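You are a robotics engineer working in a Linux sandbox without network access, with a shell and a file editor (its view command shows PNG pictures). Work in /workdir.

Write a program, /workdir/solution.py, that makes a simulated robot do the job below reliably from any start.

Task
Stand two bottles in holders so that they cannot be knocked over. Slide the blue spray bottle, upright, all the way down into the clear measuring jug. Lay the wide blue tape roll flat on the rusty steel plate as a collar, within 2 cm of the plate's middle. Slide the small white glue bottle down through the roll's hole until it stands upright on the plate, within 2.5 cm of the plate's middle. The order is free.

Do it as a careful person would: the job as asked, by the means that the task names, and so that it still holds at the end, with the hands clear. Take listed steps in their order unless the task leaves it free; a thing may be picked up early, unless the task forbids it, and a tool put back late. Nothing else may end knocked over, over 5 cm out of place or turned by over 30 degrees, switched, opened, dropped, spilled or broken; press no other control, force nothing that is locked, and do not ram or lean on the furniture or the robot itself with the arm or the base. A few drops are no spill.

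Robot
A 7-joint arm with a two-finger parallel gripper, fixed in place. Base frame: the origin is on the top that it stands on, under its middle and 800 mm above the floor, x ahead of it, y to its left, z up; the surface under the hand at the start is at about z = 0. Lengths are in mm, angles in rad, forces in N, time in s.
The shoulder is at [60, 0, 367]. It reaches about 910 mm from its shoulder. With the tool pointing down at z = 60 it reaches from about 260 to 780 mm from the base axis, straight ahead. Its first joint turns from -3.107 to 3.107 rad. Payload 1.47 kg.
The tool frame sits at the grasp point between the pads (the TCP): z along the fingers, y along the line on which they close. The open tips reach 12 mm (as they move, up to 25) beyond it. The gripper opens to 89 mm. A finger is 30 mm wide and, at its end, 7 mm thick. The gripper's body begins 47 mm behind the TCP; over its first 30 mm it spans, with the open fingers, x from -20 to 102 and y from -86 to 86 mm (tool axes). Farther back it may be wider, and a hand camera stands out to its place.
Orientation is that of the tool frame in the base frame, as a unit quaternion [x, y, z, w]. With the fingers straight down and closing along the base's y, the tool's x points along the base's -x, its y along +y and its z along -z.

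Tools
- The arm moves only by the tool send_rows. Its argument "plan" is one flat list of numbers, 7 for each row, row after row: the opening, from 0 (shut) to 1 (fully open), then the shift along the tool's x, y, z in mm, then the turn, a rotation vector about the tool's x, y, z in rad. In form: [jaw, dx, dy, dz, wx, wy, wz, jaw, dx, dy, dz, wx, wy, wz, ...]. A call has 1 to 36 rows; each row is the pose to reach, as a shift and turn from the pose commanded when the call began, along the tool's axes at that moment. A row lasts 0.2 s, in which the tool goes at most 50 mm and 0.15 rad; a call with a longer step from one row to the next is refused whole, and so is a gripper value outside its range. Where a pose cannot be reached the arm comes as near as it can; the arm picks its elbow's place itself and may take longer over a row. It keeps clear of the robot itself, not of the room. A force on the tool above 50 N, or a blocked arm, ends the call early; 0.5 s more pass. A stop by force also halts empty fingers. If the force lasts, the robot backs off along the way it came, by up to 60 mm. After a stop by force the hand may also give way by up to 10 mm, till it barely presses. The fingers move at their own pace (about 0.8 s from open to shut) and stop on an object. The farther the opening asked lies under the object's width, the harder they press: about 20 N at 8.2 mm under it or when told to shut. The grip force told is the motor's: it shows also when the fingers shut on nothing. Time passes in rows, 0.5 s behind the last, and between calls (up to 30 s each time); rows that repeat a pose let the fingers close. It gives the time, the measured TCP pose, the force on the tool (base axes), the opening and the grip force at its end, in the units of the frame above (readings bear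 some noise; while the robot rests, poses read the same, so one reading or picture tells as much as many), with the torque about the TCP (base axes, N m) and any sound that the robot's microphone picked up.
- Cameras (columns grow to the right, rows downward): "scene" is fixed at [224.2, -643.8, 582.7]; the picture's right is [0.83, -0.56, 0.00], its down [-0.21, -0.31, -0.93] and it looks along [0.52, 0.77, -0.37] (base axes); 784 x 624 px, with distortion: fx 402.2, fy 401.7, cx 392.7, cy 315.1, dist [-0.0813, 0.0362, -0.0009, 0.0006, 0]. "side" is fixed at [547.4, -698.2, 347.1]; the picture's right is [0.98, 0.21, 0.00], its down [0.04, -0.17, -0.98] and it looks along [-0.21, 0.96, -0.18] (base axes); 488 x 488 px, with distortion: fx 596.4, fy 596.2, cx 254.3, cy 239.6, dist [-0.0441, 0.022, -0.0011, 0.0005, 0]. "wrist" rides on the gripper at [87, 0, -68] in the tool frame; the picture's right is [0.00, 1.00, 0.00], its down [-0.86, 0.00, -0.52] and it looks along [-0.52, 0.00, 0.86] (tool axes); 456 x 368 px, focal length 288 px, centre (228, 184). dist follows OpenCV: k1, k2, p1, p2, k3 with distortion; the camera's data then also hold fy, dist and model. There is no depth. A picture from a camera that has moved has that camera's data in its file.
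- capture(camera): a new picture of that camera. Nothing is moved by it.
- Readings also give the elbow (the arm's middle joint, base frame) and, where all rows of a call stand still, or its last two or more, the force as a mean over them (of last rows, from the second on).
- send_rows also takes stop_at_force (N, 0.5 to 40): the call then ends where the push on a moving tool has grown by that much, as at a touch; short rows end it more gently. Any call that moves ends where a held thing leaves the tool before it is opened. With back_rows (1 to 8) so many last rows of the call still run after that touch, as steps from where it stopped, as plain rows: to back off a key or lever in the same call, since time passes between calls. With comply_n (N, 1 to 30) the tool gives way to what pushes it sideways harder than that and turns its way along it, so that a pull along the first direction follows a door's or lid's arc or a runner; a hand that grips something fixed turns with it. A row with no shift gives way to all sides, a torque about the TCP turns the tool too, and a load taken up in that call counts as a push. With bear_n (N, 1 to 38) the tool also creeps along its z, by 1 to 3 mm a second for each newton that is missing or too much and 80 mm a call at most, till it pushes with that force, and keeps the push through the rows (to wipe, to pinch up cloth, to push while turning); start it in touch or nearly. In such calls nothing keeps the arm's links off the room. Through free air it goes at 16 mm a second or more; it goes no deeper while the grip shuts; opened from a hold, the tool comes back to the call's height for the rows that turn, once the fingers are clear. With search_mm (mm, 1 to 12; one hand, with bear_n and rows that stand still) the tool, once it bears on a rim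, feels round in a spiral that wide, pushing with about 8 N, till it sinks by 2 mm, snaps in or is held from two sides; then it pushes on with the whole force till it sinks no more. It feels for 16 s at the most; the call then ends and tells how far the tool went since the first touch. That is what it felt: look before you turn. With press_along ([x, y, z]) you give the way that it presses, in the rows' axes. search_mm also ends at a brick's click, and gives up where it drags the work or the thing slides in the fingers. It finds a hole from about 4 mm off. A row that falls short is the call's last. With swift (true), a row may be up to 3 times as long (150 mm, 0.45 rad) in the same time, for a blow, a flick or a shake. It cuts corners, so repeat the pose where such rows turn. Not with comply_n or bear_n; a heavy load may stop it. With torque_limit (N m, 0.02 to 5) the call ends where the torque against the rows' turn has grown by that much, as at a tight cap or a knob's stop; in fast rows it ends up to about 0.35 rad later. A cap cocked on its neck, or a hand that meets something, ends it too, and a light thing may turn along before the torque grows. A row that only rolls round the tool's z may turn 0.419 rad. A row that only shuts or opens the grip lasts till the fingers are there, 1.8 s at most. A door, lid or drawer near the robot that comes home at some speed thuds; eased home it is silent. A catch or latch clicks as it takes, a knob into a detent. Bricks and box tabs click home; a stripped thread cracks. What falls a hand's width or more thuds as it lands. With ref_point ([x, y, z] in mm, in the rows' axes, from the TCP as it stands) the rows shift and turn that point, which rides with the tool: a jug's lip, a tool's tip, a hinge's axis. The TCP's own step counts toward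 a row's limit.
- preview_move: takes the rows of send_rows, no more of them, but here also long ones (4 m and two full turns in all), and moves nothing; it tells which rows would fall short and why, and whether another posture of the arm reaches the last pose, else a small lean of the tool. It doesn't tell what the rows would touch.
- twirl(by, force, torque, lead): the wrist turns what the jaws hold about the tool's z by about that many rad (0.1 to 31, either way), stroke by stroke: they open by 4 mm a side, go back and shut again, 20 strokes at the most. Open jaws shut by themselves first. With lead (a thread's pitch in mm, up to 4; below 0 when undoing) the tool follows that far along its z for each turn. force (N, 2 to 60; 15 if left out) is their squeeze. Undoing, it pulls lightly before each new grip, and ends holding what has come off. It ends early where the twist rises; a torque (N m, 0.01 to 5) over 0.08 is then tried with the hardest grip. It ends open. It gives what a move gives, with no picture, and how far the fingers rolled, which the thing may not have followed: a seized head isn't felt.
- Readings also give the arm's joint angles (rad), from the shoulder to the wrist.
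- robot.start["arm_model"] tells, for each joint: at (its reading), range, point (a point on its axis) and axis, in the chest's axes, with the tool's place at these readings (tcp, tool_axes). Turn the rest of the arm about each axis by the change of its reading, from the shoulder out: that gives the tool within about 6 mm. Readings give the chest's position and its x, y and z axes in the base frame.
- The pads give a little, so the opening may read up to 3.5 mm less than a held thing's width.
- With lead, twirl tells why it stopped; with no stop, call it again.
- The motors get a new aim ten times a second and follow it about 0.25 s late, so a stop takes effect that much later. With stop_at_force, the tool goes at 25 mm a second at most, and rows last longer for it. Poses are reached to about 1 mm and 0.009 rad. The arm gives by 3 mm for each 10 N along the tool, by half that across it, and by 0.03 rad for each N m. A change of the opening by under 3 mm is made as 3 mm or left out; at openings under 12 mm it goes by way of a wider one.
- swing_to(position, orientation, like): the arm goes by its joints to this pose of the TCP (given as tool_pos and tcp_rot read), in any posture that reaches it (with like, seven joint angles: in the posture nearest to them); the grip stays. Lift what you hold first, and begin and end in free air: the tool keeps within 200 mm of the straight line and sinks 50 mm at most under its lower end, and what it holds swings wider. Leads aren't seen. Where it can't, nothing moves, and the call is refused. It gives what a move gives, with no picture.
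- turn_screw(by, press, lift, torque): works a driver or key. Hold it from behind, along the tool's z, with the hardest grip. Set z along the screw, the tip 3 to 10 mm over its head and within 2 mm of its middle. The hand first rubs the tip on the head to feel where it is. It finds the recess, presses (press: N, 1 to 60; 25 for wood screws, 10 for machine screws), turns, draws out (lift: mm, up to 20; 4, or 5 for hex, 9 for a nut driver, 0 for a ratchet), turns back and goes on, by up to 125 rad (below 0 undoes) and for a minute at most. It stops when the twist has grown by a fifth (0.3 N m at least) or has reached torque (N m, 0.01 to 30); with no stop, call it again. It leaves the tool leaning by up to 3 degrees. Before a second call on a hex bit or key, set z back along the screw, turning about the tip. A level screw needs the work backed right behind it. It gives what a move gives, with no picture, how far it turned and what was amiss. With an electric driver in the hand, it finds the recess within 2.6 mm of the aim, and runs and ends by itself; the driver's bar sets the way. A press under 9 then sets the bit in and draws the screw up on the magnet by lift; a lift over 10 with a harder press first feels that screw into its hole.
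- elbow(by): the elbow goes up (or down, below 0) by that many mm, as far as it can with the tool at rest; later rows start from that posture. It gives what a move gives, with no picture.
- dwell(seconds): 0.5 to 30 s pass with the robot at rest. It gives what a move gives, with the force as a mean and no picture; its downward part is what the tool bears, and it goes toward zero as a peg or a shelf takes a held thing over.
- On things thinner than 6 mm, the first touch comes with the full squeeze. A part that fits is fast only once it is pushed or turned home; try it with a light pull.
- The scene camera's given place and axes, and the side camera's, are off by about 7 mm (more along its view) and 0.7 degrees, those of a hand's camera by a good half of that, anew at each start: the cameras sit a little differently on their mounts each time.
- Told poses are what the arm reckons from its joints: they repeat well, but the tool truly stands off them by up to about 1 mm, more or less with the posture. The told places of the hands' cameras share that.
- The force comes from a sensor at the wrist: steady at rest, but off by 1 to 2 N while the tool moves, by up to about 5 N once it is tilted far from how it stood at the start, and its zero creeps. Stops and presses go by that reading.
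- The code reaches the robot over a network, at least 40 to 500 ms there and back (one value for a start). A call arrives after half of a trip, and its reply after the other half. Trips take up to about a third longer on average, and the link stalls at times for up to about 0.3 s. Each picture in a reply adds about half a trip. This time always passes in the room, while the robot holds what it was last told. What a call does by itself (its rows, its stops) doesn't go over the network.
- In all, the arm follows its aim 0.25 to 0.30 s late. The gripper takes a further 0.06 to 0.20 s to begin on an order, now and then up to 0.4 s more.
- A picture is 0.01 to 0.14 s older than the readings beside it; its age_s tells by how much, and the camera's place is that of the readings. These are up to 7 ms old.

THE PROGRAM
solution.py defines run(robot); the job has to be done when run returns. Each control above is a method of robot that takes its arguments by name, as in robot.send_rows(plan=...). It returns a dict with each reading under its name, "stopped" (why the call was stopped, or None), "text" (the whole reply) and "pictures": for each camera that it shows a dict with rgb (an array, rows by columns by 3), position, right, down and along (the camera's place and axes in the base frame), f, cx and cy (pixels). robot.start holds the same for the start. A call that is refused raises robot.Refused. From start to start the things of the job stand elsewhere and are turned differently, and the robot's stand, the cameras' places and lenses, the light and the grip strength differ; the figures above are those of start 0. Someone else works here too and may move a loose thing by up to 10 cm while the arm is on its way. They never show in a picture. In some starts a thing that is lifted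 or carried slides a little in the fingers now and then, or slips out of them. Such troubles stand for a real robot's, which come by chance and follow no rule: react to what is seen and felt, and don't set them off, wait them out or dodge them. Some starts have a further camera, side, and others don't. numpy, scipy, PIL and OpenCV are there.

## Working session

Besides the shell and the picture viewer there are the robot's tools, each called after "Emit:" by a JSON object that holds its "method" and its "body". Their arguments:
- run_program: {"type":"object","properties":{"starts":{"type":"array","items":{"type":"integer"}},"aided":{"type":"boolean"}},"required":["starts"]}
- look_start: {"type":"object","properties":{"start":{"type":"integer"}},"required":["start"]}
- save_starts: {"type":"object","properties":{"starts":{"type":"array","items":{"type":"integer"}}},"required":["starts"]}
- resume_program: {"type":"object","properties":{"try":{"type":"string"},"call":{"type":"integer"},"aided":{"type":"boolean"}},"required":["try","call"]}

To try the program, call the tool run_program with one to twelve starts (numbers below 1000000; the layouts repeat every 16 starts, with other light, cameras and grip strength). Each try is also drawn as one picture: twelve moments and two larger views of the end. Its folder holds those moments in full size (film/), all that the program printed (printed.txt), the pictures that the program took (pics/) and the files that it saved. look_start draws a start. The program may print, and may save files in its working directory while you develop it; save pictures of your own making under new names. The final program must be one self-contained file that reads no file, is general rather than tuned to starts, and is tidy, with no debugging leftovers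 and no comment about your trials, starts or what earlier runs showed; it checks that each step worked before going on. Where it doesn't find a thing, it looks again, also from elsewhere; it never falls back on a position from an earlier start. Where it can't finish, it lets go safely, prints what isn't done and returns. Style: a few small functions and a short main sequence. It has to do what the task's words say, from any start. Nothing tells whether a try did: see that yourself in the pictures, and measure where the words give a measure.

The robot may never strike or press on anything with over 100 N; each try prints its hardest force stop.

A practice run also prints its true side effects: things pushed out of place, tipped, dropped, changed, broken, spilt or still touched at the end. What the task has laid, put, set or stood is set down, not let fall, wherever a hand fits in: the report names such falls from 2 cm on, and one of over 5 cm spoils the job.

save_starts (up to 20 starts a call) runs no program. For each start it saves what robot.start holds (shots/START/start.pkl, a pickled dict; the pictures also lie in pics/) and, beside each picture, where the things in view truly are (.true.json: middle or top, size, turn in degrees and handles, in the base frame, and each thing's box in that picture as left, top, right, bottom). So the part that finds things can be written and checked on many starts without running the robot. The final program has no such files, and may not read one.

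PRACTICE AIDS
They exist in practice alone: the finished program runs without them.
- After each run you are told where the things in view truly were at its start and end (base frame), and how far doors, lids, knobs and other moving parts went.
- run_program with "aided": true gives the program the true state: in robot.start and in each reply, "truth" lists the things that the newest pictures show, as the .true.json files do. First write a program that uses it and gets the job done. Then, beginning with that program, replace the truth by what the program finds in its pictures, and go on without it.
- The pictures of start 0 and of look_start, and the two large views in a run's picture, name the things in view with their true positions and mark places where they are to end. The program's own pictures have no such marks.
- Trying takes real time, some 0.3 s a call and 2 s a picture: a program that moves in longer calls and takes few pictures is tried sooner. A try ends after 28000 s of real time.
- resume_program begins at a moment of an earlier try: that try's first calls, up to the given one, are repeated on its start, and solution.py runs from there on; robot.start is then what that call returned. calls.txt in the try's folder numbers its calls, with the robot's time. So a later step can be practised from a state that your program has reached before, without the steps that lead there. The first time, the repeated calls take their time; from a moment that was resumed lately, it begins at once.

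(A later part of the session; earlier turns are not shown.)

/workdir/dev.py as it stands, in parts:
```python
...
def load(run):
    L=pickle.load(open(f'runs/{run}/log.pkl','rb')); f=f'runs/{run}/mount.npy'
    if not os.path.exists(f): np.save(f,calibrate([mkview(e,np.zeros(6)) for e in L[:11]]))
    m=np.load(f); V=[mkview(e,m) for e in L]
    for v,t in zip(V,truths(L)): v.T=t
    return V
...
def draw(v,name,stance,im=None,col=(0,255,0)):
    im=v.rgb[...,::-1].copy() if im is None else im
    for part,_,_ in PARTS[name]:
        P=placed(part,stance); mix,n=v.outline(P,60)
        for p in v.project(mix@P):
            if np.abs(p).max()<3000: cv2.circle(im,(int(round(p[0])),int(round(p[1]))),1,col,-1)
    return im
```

Emit:
{"method": "run_program", "body": {"starts": [0,5,6,8,11,14], "aided": true}}

```text
start 0: the program ran to its end; ended at 276 s after 158 calls; force stops 0; side effects: none; picture: runs/008_start0/film.png
truly, at the start (base frame, mm): spray bottle middle [315.0, 193.0, 112.0], turned 27.0 degrees; measuring jug middle [614.0, 112.0, 73.0], turned -85.0 degrees; masking tape middle [486.0, 291.0, 13.0], turned -53.0 degrees; steel plate middle [542.0, 542.0, 6.0], turned -170.0 degrees; glue bottle middle [443.0, 392.0, 62.0], turned 155.0 degrees; spray bottle trigger middle [287.0, 179.0, 180.0], turned to -0.0 degrees (shut 0.0, open 20.0); lot card middle [385.0, 39.0, 1.0], turned -118.0 degrees; rubber stamp middle [453.0, -71.0, 39.0], turned -157.0 degrees; ink pad middle [297.0, -113.0, 8.0], turned -135.0 degrees
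truly, at the end (base frame, mm): spray bottle middle [606.0, 126.0, 116.0], turned 13.0 degrees; measuring jug middle [614.0, 112.0, 73.0], turned -85.0 degrees; masking tape middle [542.0, 543.0, 25.0], turned -77.0 degrees; steel plate middle [542.0, 542.0, 6.0], turned -170.0 degrees; glue bottle middle [542.0, 543.0, 74.0], turned 164.0 degrees; spray bottle trigger middle [576.0, 119.0, 184.0], turned to -0.0 degrees (shut 0.0, open 20.0); pail handle middle [776.0, 524.0, 223.0], turned to -0.0 degrees (shut 0.0, open 237.0); rubber stamp middle [453.0, -71.0, 39.0], turned -157.0 degrees; lot card middle [385.0, 39.0, 1.0], turned -118.0 degrees
truly, parts that move: spray bottle trigger turns from 0 (shut) to 20 (open) degrees: -0 at the start, -0 to -0 on the way, -0 at the end; pail handle turns from 0 (shut) to 237 (open) degrees: -0 at the start, -0 to -0 on the way, -0 at the end

start 5: the program ran to its end; ended at 322 s after 193 calls; force stops 0; side effects: none; picture: runs/008_start5/film.png
truly, at the start (base frame, mm): spray bottle middle [268.0, 2.0, 112.0], turned 123.0 degrees; measuring jug middle [585.0, -477.0, 73.0], turned 14.0 degrees; masking tape middle [549.0, -293.0, 13.0], turned 41.0 degrees; steel plate middle [744.0, 45.0, 6.0], turned -78.0 degrees; glue bottle middle [564.0, -81.0, 62.0], turned 0.0 degrees; spray bottle trigger middle [284.0, -24.0, 180.0], turned to -0.0 degrees (shut 0.0, open 20.0); lot card middle [300.0, -195.0, 1.0], turned -163.0 degrees; rubber stamp middle [270.0, -320.0, 39.0], turned 158.0 degrees; tape measure middle [250.0, -450.0, 33.0], turned -160.0 degrees; pail handle middle [919.0, -129.0, 223.0], turned to -0.0 degrees (shut 0.0, open 237.0); ink pad middle [130.0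, -240.0, 8.0], turned 180.0 degrees
truly, at the end (base frame, mm): spray bottle middle [565.0, -473.0, 116.0], turned -43.0 degrees; measuring jug middle [585.0, -477.0, 73.0], turned 14.0 degrees; masking tape middle [743.0, 43.0, 25.0], turned 86.0 degrees; steel plate middle [744.0, 45.0, 6.0], turned -78.0 degrees; glue bottle middle [740.0, 43.0, 74.0], turned 13.0 degrees; spray bottle trigger middle [543.0, -452.0, 184.0], turned to -0.0 degrees (shut 0.0, open 20.0); tape measure middle [250.0, -450.0, 33.0], turned -160.0 degrees; steel parts dish middle [480.0, -720.0, 21.0], turned 180.0 degrees; yellow charging connector middle [240.0, -578.0, 17.0], turned -180.0 degrees; rubber stamp middle [270.0, -320.0, 39.0], turned 158.0 degrees
truly, parts that move: spray bottle trigger turns from 0 (shut) to 20 (open) degrees: -0 at the start, -0 to -0 on the way, -0 at the end; pail handle turns from 0 (shut) to 237 (open) degrees: -0 at the start, -0 to -0 on the way, -0 at the end
glue: it has been moved

start 6: the program ran to its end; ended at 490 s after 333 calls; force stops 0; side effects: none; picture: runs/008_start6/film.png
truly, at the start (base frame, mm): spray bottle middle [496.0, 352.0, 112.0], turned 71.0 degrees; measuring jug middle [235.0, 152.0, 73.0], turned -133.0 degrees; masking tape middle [249.0, -57.0, 13.0], turned 106.0 degrees; steel plate middle [539.0, 198.0, 6.0], turned -131.0 degrees; glue bottle middle [233.0, 333.0, 62.0], turned -156.0 degrees; spray bottle trigger middle [486.0, 323.0, 180.0], turned to -0.0 degrees (shut 0.0, open 20.0); pail handle middle [524.0, 2.0, 223.0], turned to -0.0 degrees (shut 0.0, open 237.0); perforated steel strip middle [500.0, -149.0, 227.0], turned 133.0 degrees; lot card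 middle [39.0, 392.0, 1.0], turned 152.0 degrees
truly, at the end (base frame, mm): spray bottle middle [237.0, 158.0, 116.0], turned 42.0 degrees; measuring jug middle [235.0, 152.0, 73.0], turned -133.0 degrees; masking tape middle [539.0, 202.0, 25.0], turned 155.0 degrees; steel plate middle [539.0, 198.0, 6.0], turned -131.0 degrees; glue bottle middle [539.0, 202.0, 74.0], turned 164.0 degrees; spray bottle trigger middle [214.0, 137.0, 184.0], turned to -0.0 degrees (shut 0.0, open 20.0); pail handle middle [524.0, 2.0, 223.0], turned to -0.0 degrees (shut 0.0, open 237.0); perforated steel strip middle [500.0, -149.0, 227.0], turned 133.0 degrees; flat file middle [530.0, -225.0, 198.0], turned 133.0 degrees; red pail middle [585.0, -123.0, 180.0], turned 135.0 degrees
truly, parts that move: spray bottle trigger turns from 0 (shut) to 20 (open) degrees: -0 at the start, -0 to -0 on the way, -0 at the end; pail handle turns from 0 (shut) to 237 (open) degrees: -0 at the start, -0 to -0 on the way, -0 at the end; front green latch turns from 0 (shut) to 180 (open) degrees: -0 at the start, -0 to -0 on the way, -0 at the end
spray: it slipped out of the fingers
tape: it has been moved
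tape: the hand met something on its way down
tape: the hand met something on its way down

start 8: the program ran to its end; ended at 361 s after 195 calls; force stops 0; side effects: none; picture: runs/008_start8/film.png
truly, at the start (base frame, mm): spray bottle middle [406.0, 484.0, 112.0], turned -64.0 degrees; measuring jug middle [236.0, 241.0, 73.0], turned 60.0 degrees; masking tape middle [466.0, 179.0, 13.0], turned -15.0 degrees; steel plate middle [734.0, 115.0, 6.0], turned 125.0 degrees; glue bottle middle [412.0, 352.0, 62.0], turned 169.0 degrees; pail handle middle [524.0, 2.0, 223.0], turned to -0.0 degrees (shut 0.0, open 237.0); red pail middle [585.0, -123.0, 180.0], turned 135.0 degrees; big screwdriver middle [268.0, -399.0, 14.0], turned -147.0 degrees
truly, at the end (base frame, mm): spray bottle middle [233.0, 238.0, 116.0], turned -126.0 degrees; measuring jug middle [236.0, 241.0, 73.0], turned 60.0 degrees; masking tape middle [132.0, 539.0, 13.0], turned 37.0 degrees; steel plate middle [734.0, 115.0, 6.0], turned 125.0 degrees; glue bottle middle [412.0, 352.0, 62.0], turned 169.0 degrees; spray bottle trigger middle [251.0, 263.0, 184.0], turned to -0.0 degrees (shut 0.0, open 20.0); pail handle middle [524.0, 2.0, 223.0], turned to -0.0 degrees (shut 0.0, open 237.0)
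truly, parts that move: pail handle turns from 0 (shut) to 237 (open) degrees: -0 at the start, -0 to -0 on the way, -0 at the end; front green latch turns from 0 (shut) to 180 (open) degrees: -0 at the start, -0 to -0 on the way, -0 at the end; spray bottle trigger turns from 0 (shut) to 20 (open) degrees: -0 at the start, -0 to -0 on the way, -0 at the end
tape: it has been moved
Not done: tape to plate (the arm fell short)
Not done: glue to tape (the arm fell short)

start 11: the program ran to its end; ended at 293 s after 173 calls; force stops 0; side effects: none; picture: runs/008_start11/film.png
truly, at the start (base frame, mm): spray bottle middle [209.0, 299.0, 112.0], turned 93.0 degrees; measuring jug middle [413.0, 114.0, 73.0], turned -5.0 degrees; masking tape middle [671.0, 180.0, 13.0], turned -133.0 degrees; steel plate middle [525.0, 656.0, 6.0], turned 40.0 degrees; glue bottle middle [414.0, 315.0, 62.0], turned 1.0 degrees; pail handle middle [634.0, 453.0, 223.0], turned to -0.0 degrees (shut 0.0, open 237.0); spray bottle trigger middle [211.0, 269.0, 180.0], turned to -0.0 degrees (shut 0.0, open 20.0); perforated steel strip middle [786.0, 429.0, 227.0], turned -137.0 degrees; red pail middle [759.0, 514.0, 180.0], turned -135.0 degrees; lot card middle [244.0, -32.0, 1.0], turned -118.0 degrees; flat file middle [861.0, 459.0, 198.0], turned -137.0 degrees
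truly, at the end (base frame, mm): spray bottle middle [391.0, 112.0, 116.0], turned 19.0 degrees; measuring jug middle [413.0, 114.0, 73.0], turned -5.0 degrees; masking tape middle [525.0, 656.0, 25.0], turned 163.0 degrees; steel plate middle [525.0, 656.0, 6.0], turned 40.0 degrees; glue bottle middle [525.0, 657.0, 74.0], turned 145.0 degrees; spray bottle trigger middle [362.0, 102.0, 184.0], turned to -0.0 degrees (shut 0.0, open 20.0); pail handle middle [634.0, 453.0, 223.0], turned to -0.0 degrees (shut 0.0, open 237.0); lot card middle [244.0, -32.0, 1.0], turned -118.0 degrees; rubber stamp middle [311.0, -141.0, 39.0], turned -157.0 degrees
truly, parts that move: pail handle turns from 0 (shut) to 237 (open) degrees: -0 at the start, -0 to -0 on the way, -0 at the end; spray bottle trigger turns from 0 (shut) to 20 (open) degrees: -0 at the start, -0 to -0 on the way, -0 at the end; front green latch turns from 0 (shut) to 180 (open) degrees: -0 at the start, -0 to -0 on the way, -0 at the end

start 14: the program ran to its end; ended at 283 s after 174 calls; force stops 0; side effects: none; picture: runs/008_start14/film.png
truly, at the start (base frame, mm): spray bottle middle [176.0, 227.0, 112.0], turned -28.0 degrees; measuring jug middle [743.0, 71.0, 73.0], turned -68.0 degrees; masking tape middle [747.0, 398.0, 13.0], turned -174.0 degrees; steel plate middle [551.0, 589.0, 6.0], turned 147.0 degrees; glue bottle middle [510.0, 347.0, 62.0], turned -75.0 degrees; spray bottle trigger middle [148.0, 241.0, 180.0], turned to -0.0 degrees (shut 0.0, open 20.0); lot card middle [385.0, 39.0, 1.0], turned -118.0 degrees; rubber stamp middle [453.0, -71.0, 39.0], turned -157.0 degrees; ink pad middle [297.0, -113.0, 8.0], turned -135.0 degrees
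truly, at the end (base frame, mm): spray bottle middle [745.0, 86.0, 116.0], turned -173.0 degrees; measuring jug middle [743.0, 71.0, 73.0], turned -68.0 degrees; masking tape middle [550.0, 590.0, 25.0], turned -169.0 degrees; steel plate middle [551.0, 589.0, 6.0], turned 147.0 degrees; glue bottle middle [548.0, 586.0, 74.0], turned 77.0 degrees; spray bottle trigger middle [775.0, 90.0, 184.0], turned to -0.0 degrees (shut 0.0, open 20.0); pail handle middle [776.0, 524.0, 223.0], turned to -0.0 degrees (shut 0.0, open 237.0); perforated steel strip middle [927.0, 500.0, 227.0], turned -137.0 degrees; rubber stamp middle [453.0, -71.0, 39.0], turned -157.0 degrees
truly, parts that move: spray bottle trigger turns from 0 (shut) to 20 (open) degrees: -0 at the start, -0 to -0 on the way, -0 at the end; pail handle turns from 0 (shut) to 237 (open) degrees: -0 at the start, -0 to -0 on the way, -0 at the end
```

```bash
cd /workdir && grep -n "plan_pick" runs/008_start8/dbg.txt | cut -c1-120; awk '/plan_pick.*tape/{f=1} f' runs/008_start8/dbg.txt | cut -c1-170 | head -70
```

```text
60:plan_pick [14] 0.4s ('spray', 'jug') [410.42 477.93 211.66   8.32   0.  ]
110:plan_pick [23] 0.5s ('tape', 'plate') [485.24 136.99  25.32   0.42   0.  ]
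136:plan_pick [28] 0.5s ('tape', 'plate') [498.37 226.13  25.65   0.57   0.  ]
177:plan_pick [36] 0.6s ('tape', 'plate') [ 39.5  590.54  25.85   1.53   0.  ]
plan_pick [23] 0.5s ('tape', 'plate') [485.24 136.99  25.32   0.42   0.  ]
route [23] 0.1s [485.24 136.99 115.32   0.42   0.  ] zmax 269.0
      swing_to t=191.1 [334.8, 462.2, 236.3] q=[ 1.1  0.3 -0.   2.  -0.1  0.8  0.7] F=[0.0, -0.1, 0.1] w=88.8  
      swing_to t=192.7 [444.4, 306.1, 196.0] q=[ 0.7  0.2 -0.   2.2 -0.   0.7  0.3] F=[0.0, 0.1, 0.2] w=88.8  
      swing_to t=194.9 [485.5, 137.6, 155.1] q=[ 0.3  0.2  0.   2.3 -0.   0.6 -0.1] F=[-0.3, 0.4, -0.3] w=88.8  
      swing_to t=196.3 [485.2, 136.9, 114.9] q=[ 0.3  0.3  0.   2.3 -0.   0.5 -0.1] F=[0.1, 0.3, 0.1] w=88.8  
      send_rows t=198.1 [485.3, 137.0, 115.2] q=[ 0.3  0.3  0.   2.3 -0.   0.5 -0.1] F=[-0.1, 0.2, 0.2] w=45.6  
      send_rows t=201.2 [485.0, 137.1, 60.5] q=[ 0.3  0.5  0.   2.3  0.   0.4 -0.1] F=[-0.2, 0.2, 0.1] w=45.6  
search_near [24] 0.1s tape 0.48 [472.44 265.37  -4.84   0.     0.02  -0.06] err [-0.6  0.4 -4.8]
has_moved [24] 0.1s tape True [-0.6  0.4 -4.8]
      send_rows t=203.2 [485.0, 137.0, 60.7] q=[ 0.3  0.5  0.   2.3  0.   0.4 -0.1] F=[0.0, 0.3, 0.1] w=45.6  
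      send_rows t=205.0 [484.2, 137.3, 150.8] q=[ 0.3  0.2  0.   2.3 -0.   0.6 -0.1] F=[-0.3, 0.2, -0.1] w=45.6  
      send_rows t=207.1 [484.5, 137.5, 150.8] q=[ 0.3  0.2  0.   2.3 -0.   0.6 -0.1] F=[0.0, 0.3, 0.5] w=88.8  
route [24] 0.1s [468.19 263.34 281.37   0.57   0.42] zmax 281.0
      swing_to t=208.7 [467.3, 264.8, 282.2] q=[ 0.4 -0.1  0.1  2.5  0.   0.4 -0. ] F=[-0.3, -0.1, 0.4] w=88.8  
route [25] 0.1s [469.28 335.76 272.35   1.62   0.14] zmax 282.0
      swing_to t=211.2 [469.8, 310.9, 275.6] q=[ 0.5  0.1  0.1  2.2  0.2  0.7 -0.8] F=[0.0, -0.4, -0.3] w=88.8  
      swing_to t=212.5 [470.0, 336.4, 272.7] q=[ 0.6  0.2  0.   2.   0.1  0.9 -1.1] F=[-0.2, -0.4, 0.1] w=88.8  
search_near [26] 0.1s tape 0.78 [473.25 265.26  -1.35   0.     0.03  -0.02] err [ 0.3  0.3 -1.4]
route [26] 0.1s [134.34 532.21 278.44   1.43   0.42] zmax 278.0
      swing_to t=214.7 [320.8, 466.1, 275.8] q=[ 1.   0.1  0.   2.1  0.2  0.7 -0.7] F=[-0.2, -0.1, -0.5] w=88.8  
      swing_to t=216.7 [133.8, 532.4, 278.7] q=[ 1.3  0.1  0.2  2.3 -0.   0.4  0. ] F=[0.3, -0.5, 0.0] w=88.8  
route [27] 0.1s [199.58 563.67 269.42   0.38   0.14] zmax 279.0
      swing_to t=219.1 [176.2, 553.8, 272.7] q=[ 1.4  0.2  0.   2.  -0.2  0.8  0.8] F=[0.1, -0.7, 0.2] w=88.8  
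      swing_to t=220.5 [199.7, 563.9, 269.0] q=[ 1.4  0.4 -0.   1.8 -0.1  0.9  1.1] F=[-0.1, 0.2, 0.2] w=88.8  
search_near [28] 0.2s plate 0.32 [134.89 537.76   0.     2.35   0.     0.  ] err [-599.1  422.8    0. ]
plan_pick [28] 0.5s ('tape', 'plate') [498.37 226.13  25.65   0.57   0.  ]
route [28] 0.1s [498.37 226.13 115.65   0.57   0.  ] zmax 269.0
      swing_to t=223.2 [345.9, 469.8, 228.6] q=[ 1.   0.3 -0.   1.9 -0.1  0.8  0.6] F=[0.1, 0.3, 0.6] w=88.8  
      swing_to t=225.6 [449.9, 341.8, 187.6] q=[ 0.7  0.3  0.   2.1 -0.   0.7  0.2] F=[-0.1, -0.4, 0.4] w=88.8  
      swing_to t=227.0 [497.6, 227.1, 155.7] q=[ 0.5  0.3 -0.   2.1  0.   0.7 -0.1] F=[0.0, -0.2, 0.2] w=88.8  
      swing_to t=228.9 [498.5, 225.8, 116.6] q=[ 0.5  0.4 -0.   2.2  0.   0.6 -0.1] F=[-0.3, 0.0, 0.3] w=88.8  
      send_rows t=231.0 [499.3, 225.8, 116.5] q=[ 0.5  0.4 -0.   2.1  0.   0.6 -0.1] F=[-0.2, 0.3, 0.5] w=46.0  
      send_rows t=234.0 [498.2, 226.1, 60.0] q=[ 0.5  0.6 -0.   2.1  0.   0.4 -0.1] F=[-0.5, 0.0, 0.3] w=46.0  
search_near [29] 0.1s tape 0.72 [474.46 266.06  -1.15   0.    -0.     0.01] err [ 1.5  1.1 -1.2]
has_moved [29] 0.1s tape False [ 0.3  0.3 -1.4]
      send_rows t=236.8 [498.4, 226.1, 26.0] q=[ 0.5  0.7 -0.   2.1  0.   0.4 -0.1] F=[-0.3, 0.1, 0.6] w=46.0  
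search_near [30] 0.1s tape 0.68 [474.69 266.    -0.84   0.    -0.     0.  ] err [ 1.7  1.  -0.8]
has_moved [30] 0.1s tape False [ 0.3  0.3 -1.4]
      send_rows t=239.2 [498.2, 225.9, 26.0] q=[ 0.5  0.7 -0.   2.1  0.   0.4 -0.1] F=[-0.1, 0.2, 0.5] w=19.2  
      send_rows t=241.7 [498.3, 226.6, 100.8] q=[ 0.5  0.5 -0.   2.1  0.   0.5 -0.1] F=[-0.2, 0.2, -0.8] w=19.2  
route [30] 0.3s [180.99 531.31 102.44   1.43  -0.01] zmax 271.0
      send_rows t=244.5 [497.4, 226.1, 270.5] q=[ 0.5  0.1 -0.   2.   0.   1.  -0.1] F=[-0.3, 0.1, -1.0] w=19.2  
      send_rows t=247.1 [420.4, 362.7, 210.1] q=[ 0.7  0.3  0.1  2.  -0.1  0.8 -0. ] F=[-0.4, 0.3, -0.5] w=19.2  
      send_rows t=249.5 [301.3, 472.1, 151.8] q=[ 0.9  0.5  0.3  2.  -0.2  0.7  0. ] F=[0.4, -0.1, -0.6] w=19.2  
      send_rows t=251.9 [180.5, 530.0, 102.1] q=[ 1.1  0.6  0.3  1.9 -0.3  0.7  0.1] F=[-0.2, 0.0, -0.7] w=19.2  
held_foot [31] 0.0s tape [ 1.07  1.79 -0.01] err [ 0.3  0.9 -0.4]
search_near [32] 0.1s plate 0.34 [ 85.48 589.39   0.     2.35   0.     0.  ] err [-648.5  474.4    0. ]
has_moved [32] 0.1s plate True [-648.5  474.4    0. ]
route [32] 0.1s [130.14 586.41 102.44   1.53  -0.01] zmax 102.0
      send_rows t=254.8 [130.7, 586.5, 102.6] q=[ 1.2  0.7  0.3  1.7 -0.3  0.8  0.1] F=[0.1, 0.0, -0.6] w=19.2  
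held_foot [33] 0.0s tape [-0.06  0.27  0.  ] err [ 0.3  1.3 -0.9]
search_near [34] 0.1s plate 0.19 [ 99.68 531.84   0.     0.79   0.     0.  ] err [-634.3  416.8    0. ]
has_moved [34] 0.1s plate False [-648.5  474.4    0. ]
      send_rows t=258.9 [129.3, 587.2, 48.0] q=[ 1.2  0.9  0.3  1.7 -0.3  0.7  0.1] F=[-0.3, 0.0, -0.5] w=19.2  
      send_rows t=264.8 [130.1, 587.3, 26.2] q=[ 1.2  0.9  0.3  1.7 -0.4  0.6  0.2] F=[0.2, 0.0, 1.0] w=19.2 stopped in row 25: the force on the tool changed by as much a
lower [34] 0.0s True [  0.22   0.81 -13.24  -0.     0.  ]
      send_rows t=266.7 [129.8, 586.1, 26.2] q=[ 1.2  0.9  0.3  1.6 -0.4  0.6  0.2] F=[0.1, 0.2, 0.4] w=46.4  
      send_rows t=268.5 [129.0, 586.1, 116.1] q=[ 1.2  0.7  0.3  1.7 -0.3  0.8  0.1] F=[-0.1, 0.2, 0.0] w=46.4  
      send_rows t=270.6 [129.3, 586.3, 115.7] q=[ 1.2  0.7  0.3  1.7 -0.3  0.8  0.1] F=[0.4, 0.4, 0.1] w=88.8  
route [34] 0.1s [ 83.43 584.1  298.24   1.53   0.42] zmax 298.0
      swing_to t=272.4 [83.7, 584.0, 299.2] q=[ 1.5  0.2  0.   2.1 -0.   0.5  0. ] F=[-0.2, -0.1, -0.6] w=88.8  
route [35] 0.1s [145.25 621.84 289.22   0.48   0.14] zmax 299.0
      swing_to t=274.9 [122.8, 608.8, 293.0] q=[ 1.6  0.4 -0.1  1.7 -0.2  0.9  0.7] F=[-0.1, 0.1, -0.1] w=88.8  
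      swing_to t=276.4 [145.5, 621.7, 289.9] q=[ 1.5  0.5  0.   1.5 -0.1  1.1  1.1] F=[-0.1, -0.1, 0.0] w=88.8  
search_near [36] 0.1s tape 0.81 [ 85.96 588.49  -1.06   0.    -0.     0.01] err [ 1.   0.5 -1.1]
search_near [36] 0.2s plate 0.35 [132.4  540.04   0.     2.39   0.     0.  ] err [-601.6  425.     0. ]
plan_pick [36] 0.6s ('tape', 'plate') [ 39.5  590.54  25.85   1.53   0.  ]
route [36] 0.1s [ 39.5  590.54 115.85   1.53   0.  ] zmax 290.0
      swing_to t=279.7 [61.6, 598.9, 153.7] q=[ 1.5  0.6  0.   1.7 -0.   0.8  0.3] F=[-0.1, 0.5, 0.2] w=88.8  
```

```bash
cd /workdir && grep -v "^      swing\|^route" runs/008_start6/dbg.txt | awk '!/^      send_rows/ || /force|held|thud/' | cut -c1-190 | head -70
```

```text
survey [10] 50.9s [-1.28 -0.99 -0.83 -2.65  0.58 -2.23] {'spray': array([0.1, 2. , 0.2]), 'jug': array([-0.2,  1.5,  0. ]), 'tape': array([-0.3,  1.3, -1.1]), 'plate': array([-0.9,  1.5,  0.
search_near [12] 3.8s spray 0.51 [498.49 360.07  -1.16   1.24   0.     0.  ] err [-0.1  0.5 -1.2]
search_near [14] 0.2s jug 0.39 [244.56 163.97   0.     0.     0.     0.  ] err [-0.7  1.   0. ]
plan_pick [14] 0.5s ('spray', 'jug') [498.49 360.07 213.84   1.24   0.  ]
search_near [15] 0.2s spray 0.5 [498.95 361.99   0.7    1.24   0.     0.  ] err [0.4 2.4 0.7]
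has_moved [15] 0.2s spray False [-0.1  0.5 -1.2]
search_near [16] 0.2s spray 0.36 [499.12 362.41   1.34   1.24   0.     0.  ] err [0.5 2.8 1.3]
has_moved [16] 0.2s spray False [-0.1  0.5 -1.2]
      send_rows t=114.0 [395.8, 287.7, 370.7] q=[ 0.7 -0.1  0.   2.  -0.   1.2 -0.3] F=[0.3, -0.2, -0.4] w=0.0 stopped in row 8: the held thing left the tool; the commanded pose is now the m
search_near [18] 1.6s spray 0.56 [423.12 306.97  -1.33   1.04   0.     0.  ] err [ 0.1  1.  -1.3]
search_near [20] 0.1s jug 0.39 [244.78 163.93   0.     0.     0.     0.  ] err [-0.5  1.   0. ]
plan_pick [20] 0.4s ('spray', 'jug') [423.12 306.97 213.67   1.04   0.  ]
search_near [21] 0.2s spray 0.38 [420.41 302.24   4.94   1.04   0.     0.  ] err [-2.6 -3.7  4.9]
has_moved [21] 0.2s spray False [ 0.1  1.  -1.3]
search_near [22] 0.2s spray 0.38 [424.26 308.07   0.61   1.04   0.     0.  ] err [1.3 2.1 0.6]
has_moved [22] 0.2s spray False [ 0.1  1.  -1.3]
held_foot [22] 0.0s spray [0. 0. 0.] err [1.9 0.9 5.2]
search_near [23] 0.1s jug 0.44 [246.69 165.7    0.     0.     0.     0.  ] err [1.5 2.7 0. ]
has_moved [23] 0.1s jug False [-0.5  1.   0. ]
      send_rows t=165.9 [242.9, 163.1, 223.9] q=[ 0.7 -0.7  0.1  2.9  0.1  0.9 -0. ] F=[0.4, -0.1, -5.7] w=24.1 stopped in row 7: the force on the tool changed by as much as was asked; the c
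lower [23] 0.0s True [-0.19 -0.34  4.58  0.01 -0.  ]
search_near [25] 1.6s spray 0.55 [242.42 163.45   2.95   0.73   0.     0.  ] err [-0.5  0.1 -1.1]
search_near [25] 0.1s jug 0.49 [245.5 164.8   0.    0.    0.    0. ] err [0.3 1.8 0. ]
      REFUSED swing_to it found no way there; nothing moved
search_near [27] 0.1s tape 0.78 [249.25 -56.24  -1.57   0.    -0.01   0.02] err [ 0.2  0.8 -1.6]
search_near [29] 0.2s plate 0.58 [538.79 199.53   0.     0.87   0.     0.  ] err [-0.2  1.5  0. ]
plan_pick [29] 0.5s ('tape', 'plate') [290.84 -77.02  25.35   1.11   0.  ]
search_near [30] 0.1s tape 0.64 [208.08 -25.17  -0.45   0.    -0.01  -0.01] err [ 1.1  0.8 -0.4]
has_moved [30] 0.1s tape True [ 1.1  0.8 -0.4]
search_near [32] 0.1s tape 0.79 [206.8  -24.65  -0.78   0.     0.     0.08] err [-0.2  1.3 -0.8]
search_near [34] 0.2s plate 0.58 [538.86 199.45   0.     0.86   0.     0.  ] err [-0.1  1.5  0. ]
plan_pick [34] 0.5s ('tape', 'plate') [223.06 -68.22  27.01  -2.78   0.61]
search_near [35] 0.1s tape 0.72 [207.   -28.02   0.01   0.     0.03   0.01] err [ 0. -2.  0.]
has_moved [35] 0.1s tape False [-0.2  1.3 -0.8]
      send_rows t=257.9 [223.5, -68.5, 27.9] q=[-0.   0.4 -0.1  2.7 -0.4  0.6  3.1] F=[-0.6, -0.5, 0.5] w=45.9 stopped in row 2: the force on the tool changed by as much as was asked; the co
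      REFUSED swing_to it found no way there; nothing moved
      REFUSED swing_to it found no way there; nothing moved
      REFUSED swing_to it found no way there; nothing moved
      REFUSED swing_to it found no way there; nothing moved
      REFUSED swing_to it found no way there; nothing moved
      REFUSED swing_to it found no way there; nothing moved
      REFUSED swing_to it found no way there; nothing moved
      REFUSED swing_to it found no way there; nothing moved
      REFUSED swing_to it found no way there; nothing moved
search_near [37] 0.1s tape 0.79 [206.95 -24.68  -0.92   0.     0.     0.09] err [-0.1  1.3 -0.9]
search_near [39] 0.2s plate 0.58 [538.83 199.52   0.     0.87   0.     0.  ] err [-0.2  1.5  0. ]
plan_pick [39] 0.6s ('tape', 'plate') [223.2  -68.25  26.57  -2.78   0.61]
search_near [40] 0.1s tape 0.72 [207.29 -27.82   0.23   0.     0.02   0.02] err [ 0.3 -1.8  0.2]
has_moved [40] 0.1s tape False [-0.1  1.3 -0.9]
      send_rows t=322.6 [223.4, -69.1, 28.0] q=[-0.   0.4 -0.1  2.7 -0.4  0.6  3.1] F=[-0.1, -0.1, 1.3] w=45.6 stopped in row 2: the force on the tool changed by as much as was asked; the co
      REFUSED swing_to it found no way there; nothing moved
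      REFUSED swing_to it found no way there; nothing moved
      REFUSED swing_to it found no way there; nothing moved
      REFUSED swing_to it found no way there; nothing moved
      REFUSED swing_to it found no way there; nothing moved
      REFUSED swing_to it found no way there; nothing moved
      REFUSED swing_to it found no way there; nothing moved
      REFUSED swing_to it found no way there; nothing moved
      REFUSED swing_to it found no way there; nothing moved
search_near [42] 0.1s tape 0.79 [207.01 -24.53  -0.72   0.    -0.01   0.07] err [ 0.   1.5 -0.7]
search_near [44] 0.2s plate 0.58 [538.62 199.46   0.     0.87   0.     0.  ] err [-0.4  1.5  0. ]
plan_pick [44] 0.7s ('tape', 'plate') [223.31 -68.08  27.68  -2.78   0.61]
search_near [45] 0.1s tape 0.72 [207.43 -27.76  -0.06   0.     0.01   0.02] err [ 0.4 -1.8 -0.1]
has_moved [45] 0.1s tape False [ 0.   1.5 -0.7]
search_near [46] 0.1s tape 0.64 [208.22 -27.19   1.88   0.    -0.05   0.04] err [ 1.2 -1.2  1.9]
has_moved [46] 0.1s tape False [ 0.   1.5 -0.7]
held_foot [47] 0.0s tape [ 7.77 -1.28  5.44] err [-0.3 -2.7 12.5]
search_near [48] 0.2s plate 0.29 [528.28 200.1    0.     1.01   0.     0.  ] err [-10.7   2.1   0. ]
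has_moved [48] 0.2s plate False [-0.4  1.5  0. ]
      send_rows t=408.8 [583.0, 188.6, 52.4] q=[ 0.4  1.1  0.1  1.1 -0.4  1.4  2.7] F=[0.2, -0.2, -0.6] w=21.1 stopped in row 3: the force on the tool changed by as much as was asked; the co
```

```bash
cd /workdir && cat > sv.py <<'E'
from dev import *
ims=[]
for spec in sys.argv[2:]:
    r,idx=spec.split(':'); V=load(r)
    for i in idx.split(','):
        v=V[int(i)]; im=v.rgb[...,::-1].copy(); n=v.tag.split()[-1]; nxt=V[min(int(i)+1,len(V)-1)].e.get('belief',{})
        if n in nxt and os.environ.get('D'): draw(v,n,nxt[n],im)
        if os.environ.get('M'): im[np.isnan(v.layers[0][...,0]),0]=160
        cv2.putText(im,f'{r[4:]} {i} {v.tag}',(4,14),0,0.5,(0,255,255),1); ims.append(im)
c=int(sys.argv[1])
while len(ims)%c: ims.append(0*ims[0])
cv2.imwrite('v/a.png',np.vstack([np.hstack(ims[i:i+c]) for i in range(0,len(ims),c)]))
E
D=1 python sv.py 4 008_start8:27,28,35,36 008_start6:31,32,35,46,47,48,49,50; head -30 runs/008_start8/dbg.txt | grep ^survey; awk '/plan_pick \[34\]/{f=1} f' runs/008_start6/dbg.txt | cut -c1-150 | head -48
```

```text
plan_pick [34] 0.5s ('tape', 'plate') [223.06 -68.22  27.01  -2.78   0.61]
route [34] 0.3s [223.06 -68.22 117.01  -2.78   0.61] zmax 287.0
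      swing_to t=240.3 [434.7, 119.5, 272.9] q=[ 0.3 -0.3 -0.   2.6  0.1  0.6 -0.3] F=[0.7, 0.1, 0.6] w=88.7  
      swing_to t=241.9 [358.4, 54.2, 275.5] q=[ 0.2 -0.8  0.   2.9 -0.1  0.7  0.3] F=[0.5, 0.4, 0.7] w=88.7  
      swing_to t=243.5 [295.5, 12.3, 277.9] q=[ 0.2 -1.2  0.1  3.1 -0.2  1.   1. ] F=[0.8, 0.3, 0.7] w=88.7  
      swing_to t=245.2 [254.5, -15.3, 280.2] q=[ 0.3 -1.1  0.1  3.  -0.3  1.3  1.7] F=[0.7, 0.1, 0.2] w=88.7  
      swing_to t=247.0 [228.0, -46.8, 284.3] q=[ 0.1 -0.7  0.1  2.8 -0.3  1.5  2.5] F=[-0.1, -0.3, -0.2] w=88.7  
      swing_to t=249.0 [223.8, -68.5, 286.6] q=[-0.1 -0.5  0.   2.7 -0.2  1.6  2.8] F=[-0.1, -0.7, -0.4] w=88.7  
      swing_to t=250.5 [222.8, -68.3, 116.3] q=[-0.1 -0.   0.   2.8 -0.3  0.9  3. ] F=[-0.3, -0.7, -0.5] w=88.7  
      send_rows t=252.4 [223.0, -68.4, 116.4] q=[-0.1 -0.   0.   2.8 -0.3  0.9  3. ] F=[-0.2, -0.6, -0.2] w=45.9  
      send_rows t=255.2 [223.5, -67.8, 62.2] q=[-0.1  0.2  0.   2.8 -0.4  0.7  3.1] F=[-0.2, -0.6, -0.2] w=45.9  
search_near [35] 0.1s tape 0.72 [207.   -28.02   0.01   0.     0.03   0.01] err [ 0. -2.  0.]
has_moved [35] 0.1s tape False [-0.2  1.3 -0.8]
      send_rows t=257.9 [223.5, -68.5, 27.9] q=[-0.   0.4 -0.1  2.7 -0.4  0.6  3.1] F=[-0.6, -0.5, 0.5] w=45.9 stopped in row 2: the force on the tool
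      send_rows t=259.1 [223.5, -68.5, 27.9] q=[-0.   0.4 -0.1  2.7 -0.4  0.6  3.1] F=[-0.4, -0.5, 0.3] w=45.9  
      send_rows t=260.8 [222.2, -68.2, 117.2] q=[-0.  -0.  -0.1  2.8 -0.3  0.9  3. ] F=[-0.1, -0.7, -0.5] w=45.9  
      send_rows t=262.6 [222.5, -68.1, 117.6] q=[-0.  -0.  -0.1  2.8 -0.3  0.9  3. ] F=[-0.1, -0.8, -0.4] w=88.4  
route [35] 0.4s [ 193.02 -104.56  273.42    1.4     0.7 ] zmax 573.0
      swing_to t=264.5 [222.4, -68.1, 267.5] q=[-0.1 -0.5  0.1  2.7 -0.2  1.5  2.8] F=[-0.1, -0.8, -0.3] w=88.4  
      swing_to t=265.9 [222.5, -67.5, 417.4] q=[-0.1 -0.6  0.   2.3 -0.2  2.   2.7] F=[-0.4, -0.7, -0.4] w=88.4  
      swing_to t=267.6 [250.5, -92.4, 450.5] q=[-0.  -0.8  0.1  2.4 -0.5  1.8  1.9] F=[0.3, -0.1, -0.1] w=88.4  
      swing_to t=268.9 [257.0, -100.6, 461.7] q=[-0.2 -1.   0.2  2.5 -0.4  1.6  1.5] F=[0.2, 0.2, 0.4] w=88.4  
      swing_to t=270.2 [261.2, -107.6, 472.5] q=[-0.3 -1.2  0.2  2.6 -0.4  1.4  1.1] F=[0.5, 0.7, 0.6] w=88.4  
      REFUSED swing_to it found no way there; nothing moved
      send_rows t=271.7 [261.4, -113.2, 484.6] q=[-0.2 -1.3  0.1  2.6 -0.4  1.4  0.9] F=[0.8, 0.4, 0.7] w=88.4  
      REFUSED swing_to it found no way there; nothing moved
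      send_rows t=273.4 [261.1, -118.6, 495.7] q=[-0.  -1.4 -0.1  2.6 -0.4  1.4  0.6] F=[1.0, 0.6, 0.7] w=88.4  
      REFUSED swing_to it found no way there; nothing moved
      send_rows t=274.3 [260.2, -117.7, 495.7] q=[-0.  -1.4 -0.1  2.6 -0.4  1.4  0.6] F=[1.0, 0.6, 0.6] w=88.4  
      REFUSED swing_to it found no way there; nothing moved
      send_rows t=275.7 [256.8, -120.3, 505.8] q=[ 0.1 -1.5 -0.2  2.6 -0.5  1.4  0.3] F=[0.7, 0.8, 0.8] w=88.4  
      REFUSED swing_to it found no way there; nothing moved
      send_rows t=276.6 [256.8, -120.1, 507.2] q=[ 0.1 -1.5 -0.2  2.6 -0.5  1.4  0.3] F=[0.8, 0.7, 0.9] w=88.4  
      REFUSED swing_to it found no way there; nothing moved
      send_rows t=278.0 [249.5, -122.6, 518.0] q=[ 0.2 -1.5 -0.3  2.5 -0.4  1.4  0.1] F=[0.9, 0.6, 1.0] w=88.4  
      REFUSED swing_to it found no way there; nothing moved
      send_rows t=278.9 [250.7, -121.8, 516.9] q=[ 0.2 -1.5 -0.3  2.5 -0.4  1.4  0.1] F=[0.8, 0.6, 1.0] w=88.4  
      REFUSED swing_to it found no way there; nothing moved
      send_rows t=280.3 [240.5, -121.2, 529.6] q=[ 0.4 -1.6 -0.4  2.4 -0.4  1.5 -0.1] F=[0.8, 0.6, 0.8] w=88.4  
      REFUSED swing_to it found no way there; nothing moved
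      send_rows t=281.2 [242.2, -121.2, 529.4] q=[ 0.4 -1.6 -0.4  2.4 -0.4  1.5 -0.1] F=[0.8, 0.5, 1.1] w=88.4  
      swing_to t=283.5 [230.9, -119.0, 539.6] q=[-0.9 -1.  -0.3  2.3  0.5  1.7 -1.4] F=[0.8, 0.3, 1.3] w=88.4  
      swing_to t=285.1 [205.9, -110.0, 562.2] q=[-1.  -0.6 -0.2  2.   0.5  2.2 -2.1] F=[0.6, 0.2, 1.0] w=88.4  
      swing_to t=286.2 [193.0, -104.9, 573.6] q=[-1.  -0.5 -0.1  1.9  0.4  2.3 -2.3] F=[0.7, -0.1, 0.7] w=88.4  
      swing_to t=287.8 [193.1, -103.8, 423.0] q=[-1.  -0.6 -0.1  2.4  0.3  2.  -2.5] F=[0.3, -0.2, 0.6] w=88.4  
      swing_to t=289.1 [193.0, -104.6, 273.0] q=[-1.1 -0.5 -0.1  2.7  0.3  1.5 -2.7] F=[0.4, -0.1, 0.8] w=88.4  
route [36] 0.1s [241.28  15.22 360.67   0.87   0.28] zmax 401.0
      swing_to t=290.5 [192.9, -104.0, 362.7] q=[-1.  -0.6 -0.1  2.5  0.3  1.8 -2.5] F=[0.5, -0.2, 0.9] w=88.4  
```

View /workdir/v/a.png

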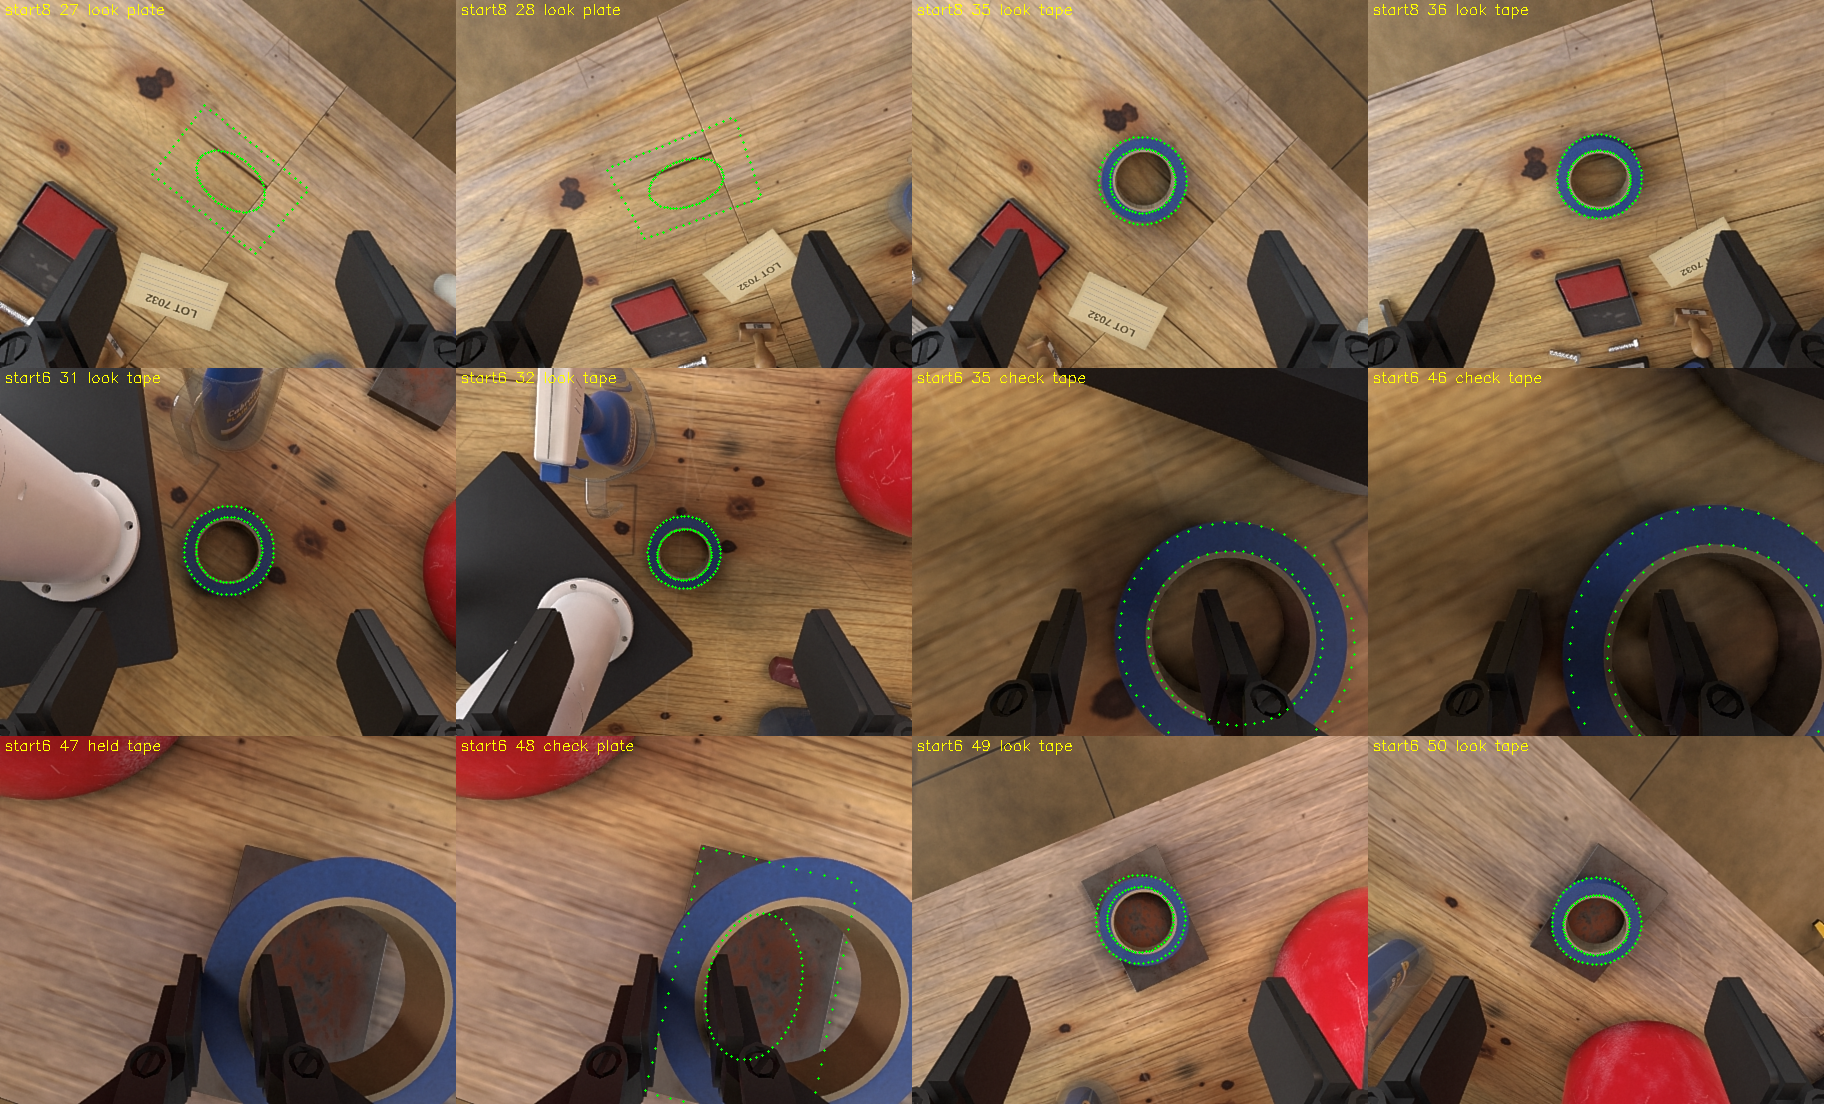

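```bash
cd /workdir && tail -32 runs/008_start8/dbg.txt | cut -c1-200; grep -h -A1 "^survey" runs/008_start{0,5,8,11,14}/dbg.txt | grep -v "^route\|^--"| cut -c1-330; grep -h "^search_near" runs/008_start{0,5,11,14}/dbg.txt | awk '{a[$4]=a[$4]" "$5} END{for(k in a)print k,a[k]}'
```

```text
      REFUSED swing_to it found no way there; nothing moved
      send_rows t=323.4 [1.6, 308.2, 553.8] q=[ 1.8 -0.9  0.   2.3 -0.1  1.3  0.2] F=[0.4, -0.2, -1.0] w=88.8  
route [42] 0.1s [402.85 344.05 284.78   0.79   0.42] zmax 554.0
      swing_to t=325.3 [148.1, 377.9, 437.9] q=[ 1.3 -0.7  0.   2.5 -0.   0.9  0.1] F=[0.1, -0.3, -0.4] w=88.8  
      swing_to t=326.9 [304.5, 376.3, 342.3] q=[ 1.  -0.4  0.   2.5 -0.   0.6  0. ] F=[0.0, -0.2, 0.1] w=88.8  
      swing_to t=329.0 [402.0, 344.1, 284.8] q=[ 0.8 -0.1 -0.1  2.5 -0.   0.4  0. ] F=[0.0, -0.5, 0.2] w=88.8  
route [43] 0.1s [456.34 341.51 280.18  -0.26   0.14] zmax 285.0
      swing_to t=332.3 [433.1, 343.3, 282.2] q=[ 0.8  0.  -0.   2.2 -0.2  0.7  0.8] F=[-0.7, 0.2, 0.4] w=88.8  
      swing_to t=333.7 [456.5, 341.5, 280.1] q=[ 0.8  0.2 -0.   2.  -0.1  0.9  1.1] F=[-0.3, 0.1, 0.6] w=88.8  
search_near [44] 0.6s glue 0.64 [411.69 352.38  -5.24   0.     0.     0.  ] err [-0.3  0.4 -5.2]
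route [44] 0.1s [131.85 533.76 284.94   1.44   0.42] zmax 285.0
      swing_to t=336.6 [312.7, 467.2, 282.3] q=[ 1.1  0.1  0.   2.1 -0.2  0.7  0.7] F=[0.1, -0.3, 0.4] w=88.8  
      swing_to t=339.2 [131.8, 533.8, 285.1] q=[ 1.2  0.   0.3  2.3 -0.   0.4  0. ] F=[0.3, -0.5, -0.3] w=88.8  
route [45] 0.1s [196.93 565.54 275.92   0.39   0.14] zmax 285.0
      swing_to t=342.5 [172.6, 555.4, 279.5] q=[ 1.4  0.2  0.   1.9 -0.2  0.8  0.8] F=[-0.2, 0.0, -0.1] w=88.8  
      swing_to t=343.9 [197.5, 565.2, 275.8] q=[ 1.4  0.4 -0.   1.7 -0.1  1.   1.1] F=[-0.4, 0.1, 0.1] w=88.8  
search_near [46] 0.1s tape 0.8 [132.41 539.22  -1.26  -0.09   0.01  -0.  ] err [ 0.4  0.2 -1.3]
search_near [46] 0.2s plate 0.22 [247.13 473.96   0.     2.2    0.     0.  ] err [-486.9  359.     0. ]
route [46] 0.4s [-22.82 309.1  600.     1.83   0.56] zmax 600.0
      swing_to t=346.9 [117.7, 440.2, 345.3] q=[ 1.4 -0.2  0.1  2.3 -0.2  0.9  0.9] F=[-0.1, 0.0, 0.1] w=88.8  
      swing_to t=348.7 [45.4, 304.8, 460.6] q=[ 1.7 -0.9  0.1  2.5 -0.1  1.2  0.5] F=[-0.3, -0.4, -0.1] w=88.8  
      REFUSED swing_to it found no way there; nothing moved
      send_rows t=351.1 [1.0, 308.3, 552.3] q=[ 1.8 -0.9  0.   2.3 -0.1  1.3  0.2] F=[0.1, 0.0, -0.5] w=88.8  
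route [46] 0.1s [238.06 245.41 349.26   0.94   0.28] zmax 552.0
      swing_to t=352.9 [145.0, 296.2, 435.7] q=[ 1.3 -0.9  0.   2.6  0.   1.1  0.1] F=[0.0, -0.2, -0.2] w=88.8  
      swing_to t=354.3 [238.0, 245.1, 349.4] q=[ 0.9 -0.9  0.   2.7  0.   1.  -0. ] F=[0.0, 0.1, -0.2] w=88.8  
route [47] 0.1s [257.23 167.26 337.71   1.99   0.7 ] zmax 349.0
      swing_to t=356.7 [248.3, 216.6, 345.1] q=[ 0.8 -1.  -0.1  2.9  0.2  0.9 -0.7] F=[0.0, -0.2, -0.3] w=88.8  
      swing_to t=358.6 [253.9, 188.9, 341.3] q=[ 0.5 -1.  -0.2  2.8  0.5  1.1 -1.4] F=[0.0, 0.1, -1.3] w=88.8  
      swing_to t=360.2 [257.3, 166.8, 337.6] q=[ 0.3 -0.7 -0.2  2.7  0.6  1.4 -2. ] F=[0.0, 0.4, -1.4] w=88.8  
search_near [48] 1.8s spray 0.53 [228.38 232.18   2.96   4.08   0.     0.  ] err [ 0.1  0.7 -1. ]
search_near [48] 0.1s jug 0.51 [229.34 229.39   0.     0.     0.     0.  ] err [0.8 1.4 0. ]
survey [10] 51.3s [-1.64  4.59 -2.53  1.13 -3.14 -4.32] {'spray': array([-1.5, -0.5, -2.4]), 'jug': array([-1.5,  1. ,  0. ]), 'tape': array([-1.9, -0.1, -0.3]), 'plate': array([-3.1,  0.2,  0. ]), 'glue': array([-3.1,  0.2, -1.2])}
survey [10] 50.4s [-1.71 -3.38 -6.57  2.24 -9.18  4.01] {'spray': array([-0.7,  0.5, -1.2]), 'jug': array([0.6, 0.7, 0. ]), 'tape': array([ 0.3, -0.4,  0.1]), 'plate': array([-0.8, -1.2,  0. ]), 'glue': array([ 0.2, -0.2, -1.5])}
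survey [10] 50.5s [-0.23  2.05 -5.93 -3.15 -9.49 -6.08] {'spray': array([ 0.4,  1. , -0.7]), 'jug': array([1. , 1.1, 0. ]), 'tape': array([0.9, 0.2, 0.3]), 'plate': array([-595.8,  414.8,    0. ]), 'glue': array([ 0.1,  1.3, -1.4]), 'pail': array([0.3, 0.8, 0. ])}
survey [10] 50.7s [ 1.52 -1.51 -3.85 -8.75 -2.23 -4.98] {'spray': array([-0.6,  0.6, -0.3]), 'jug': array([-0.1, -0.1,  0. ]), 'tape': array([0.8, 1.5, 0.1]), 'plate': array([ 1.4, -1.2,  0. ]), 'glue': array([-1.9,  0.1, -0.6]), 'pail': array([-3.5, -1.9,  0. ])}
survey [10] 50.6s [ 5.61 -2.26 -4.49  0.67 -9.83  3.16] {'spray': array([-0.2, -0.4, -0.3]), 'jug': array([-0.5, -0.5,  0. ]), 'tape': array([ 0.6, -1.3, -0.7]), 'plate': array([0.9, 0.6, 0. ]), 'glue': array([ 0.7, -0.8, -2.3])}
tape  0.79 0.73 0.65 0.73 0.73 0.69 0.65 0.72 0.81 0.72 0.64 0.76 0.76 0.76 0.69 0.65 0.74 0.77 0.74 0.71 0.72 0.71 0.55 0.55 0.7 0.81 0.75 0.72 0.76 0.76 0.66 0.63 0.75
plate  0.53 0.39 0.46 0.46 0.45 0.61 0.47 0.6 0.59 0.6 0.57 0.57 0.34 0.52 0.51 0.51 0.55 0.32 0.54 0.54 0.53
spray  0.55 0.43 0.36 0.54 0.54 0.61 0.5 0.38 0.56 0.56 0.45 0.39 0.32 0.48 0.47 0.57 0.48 0.37 0.55 0.55
glue  0.63 0.61 0.34 0.8 0.68 0.5 0.32 0.74 0.47 0.31 0.76 0.61 0.47 0.48 0.77 0.71 0.56 0.49 0.79
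jug  0.53 0.47 0.51 0.51 0.52 0.57 0.52 0.52 0.43 0.48 0.44 0.44 0.51 0.49 0.54 0.54
```

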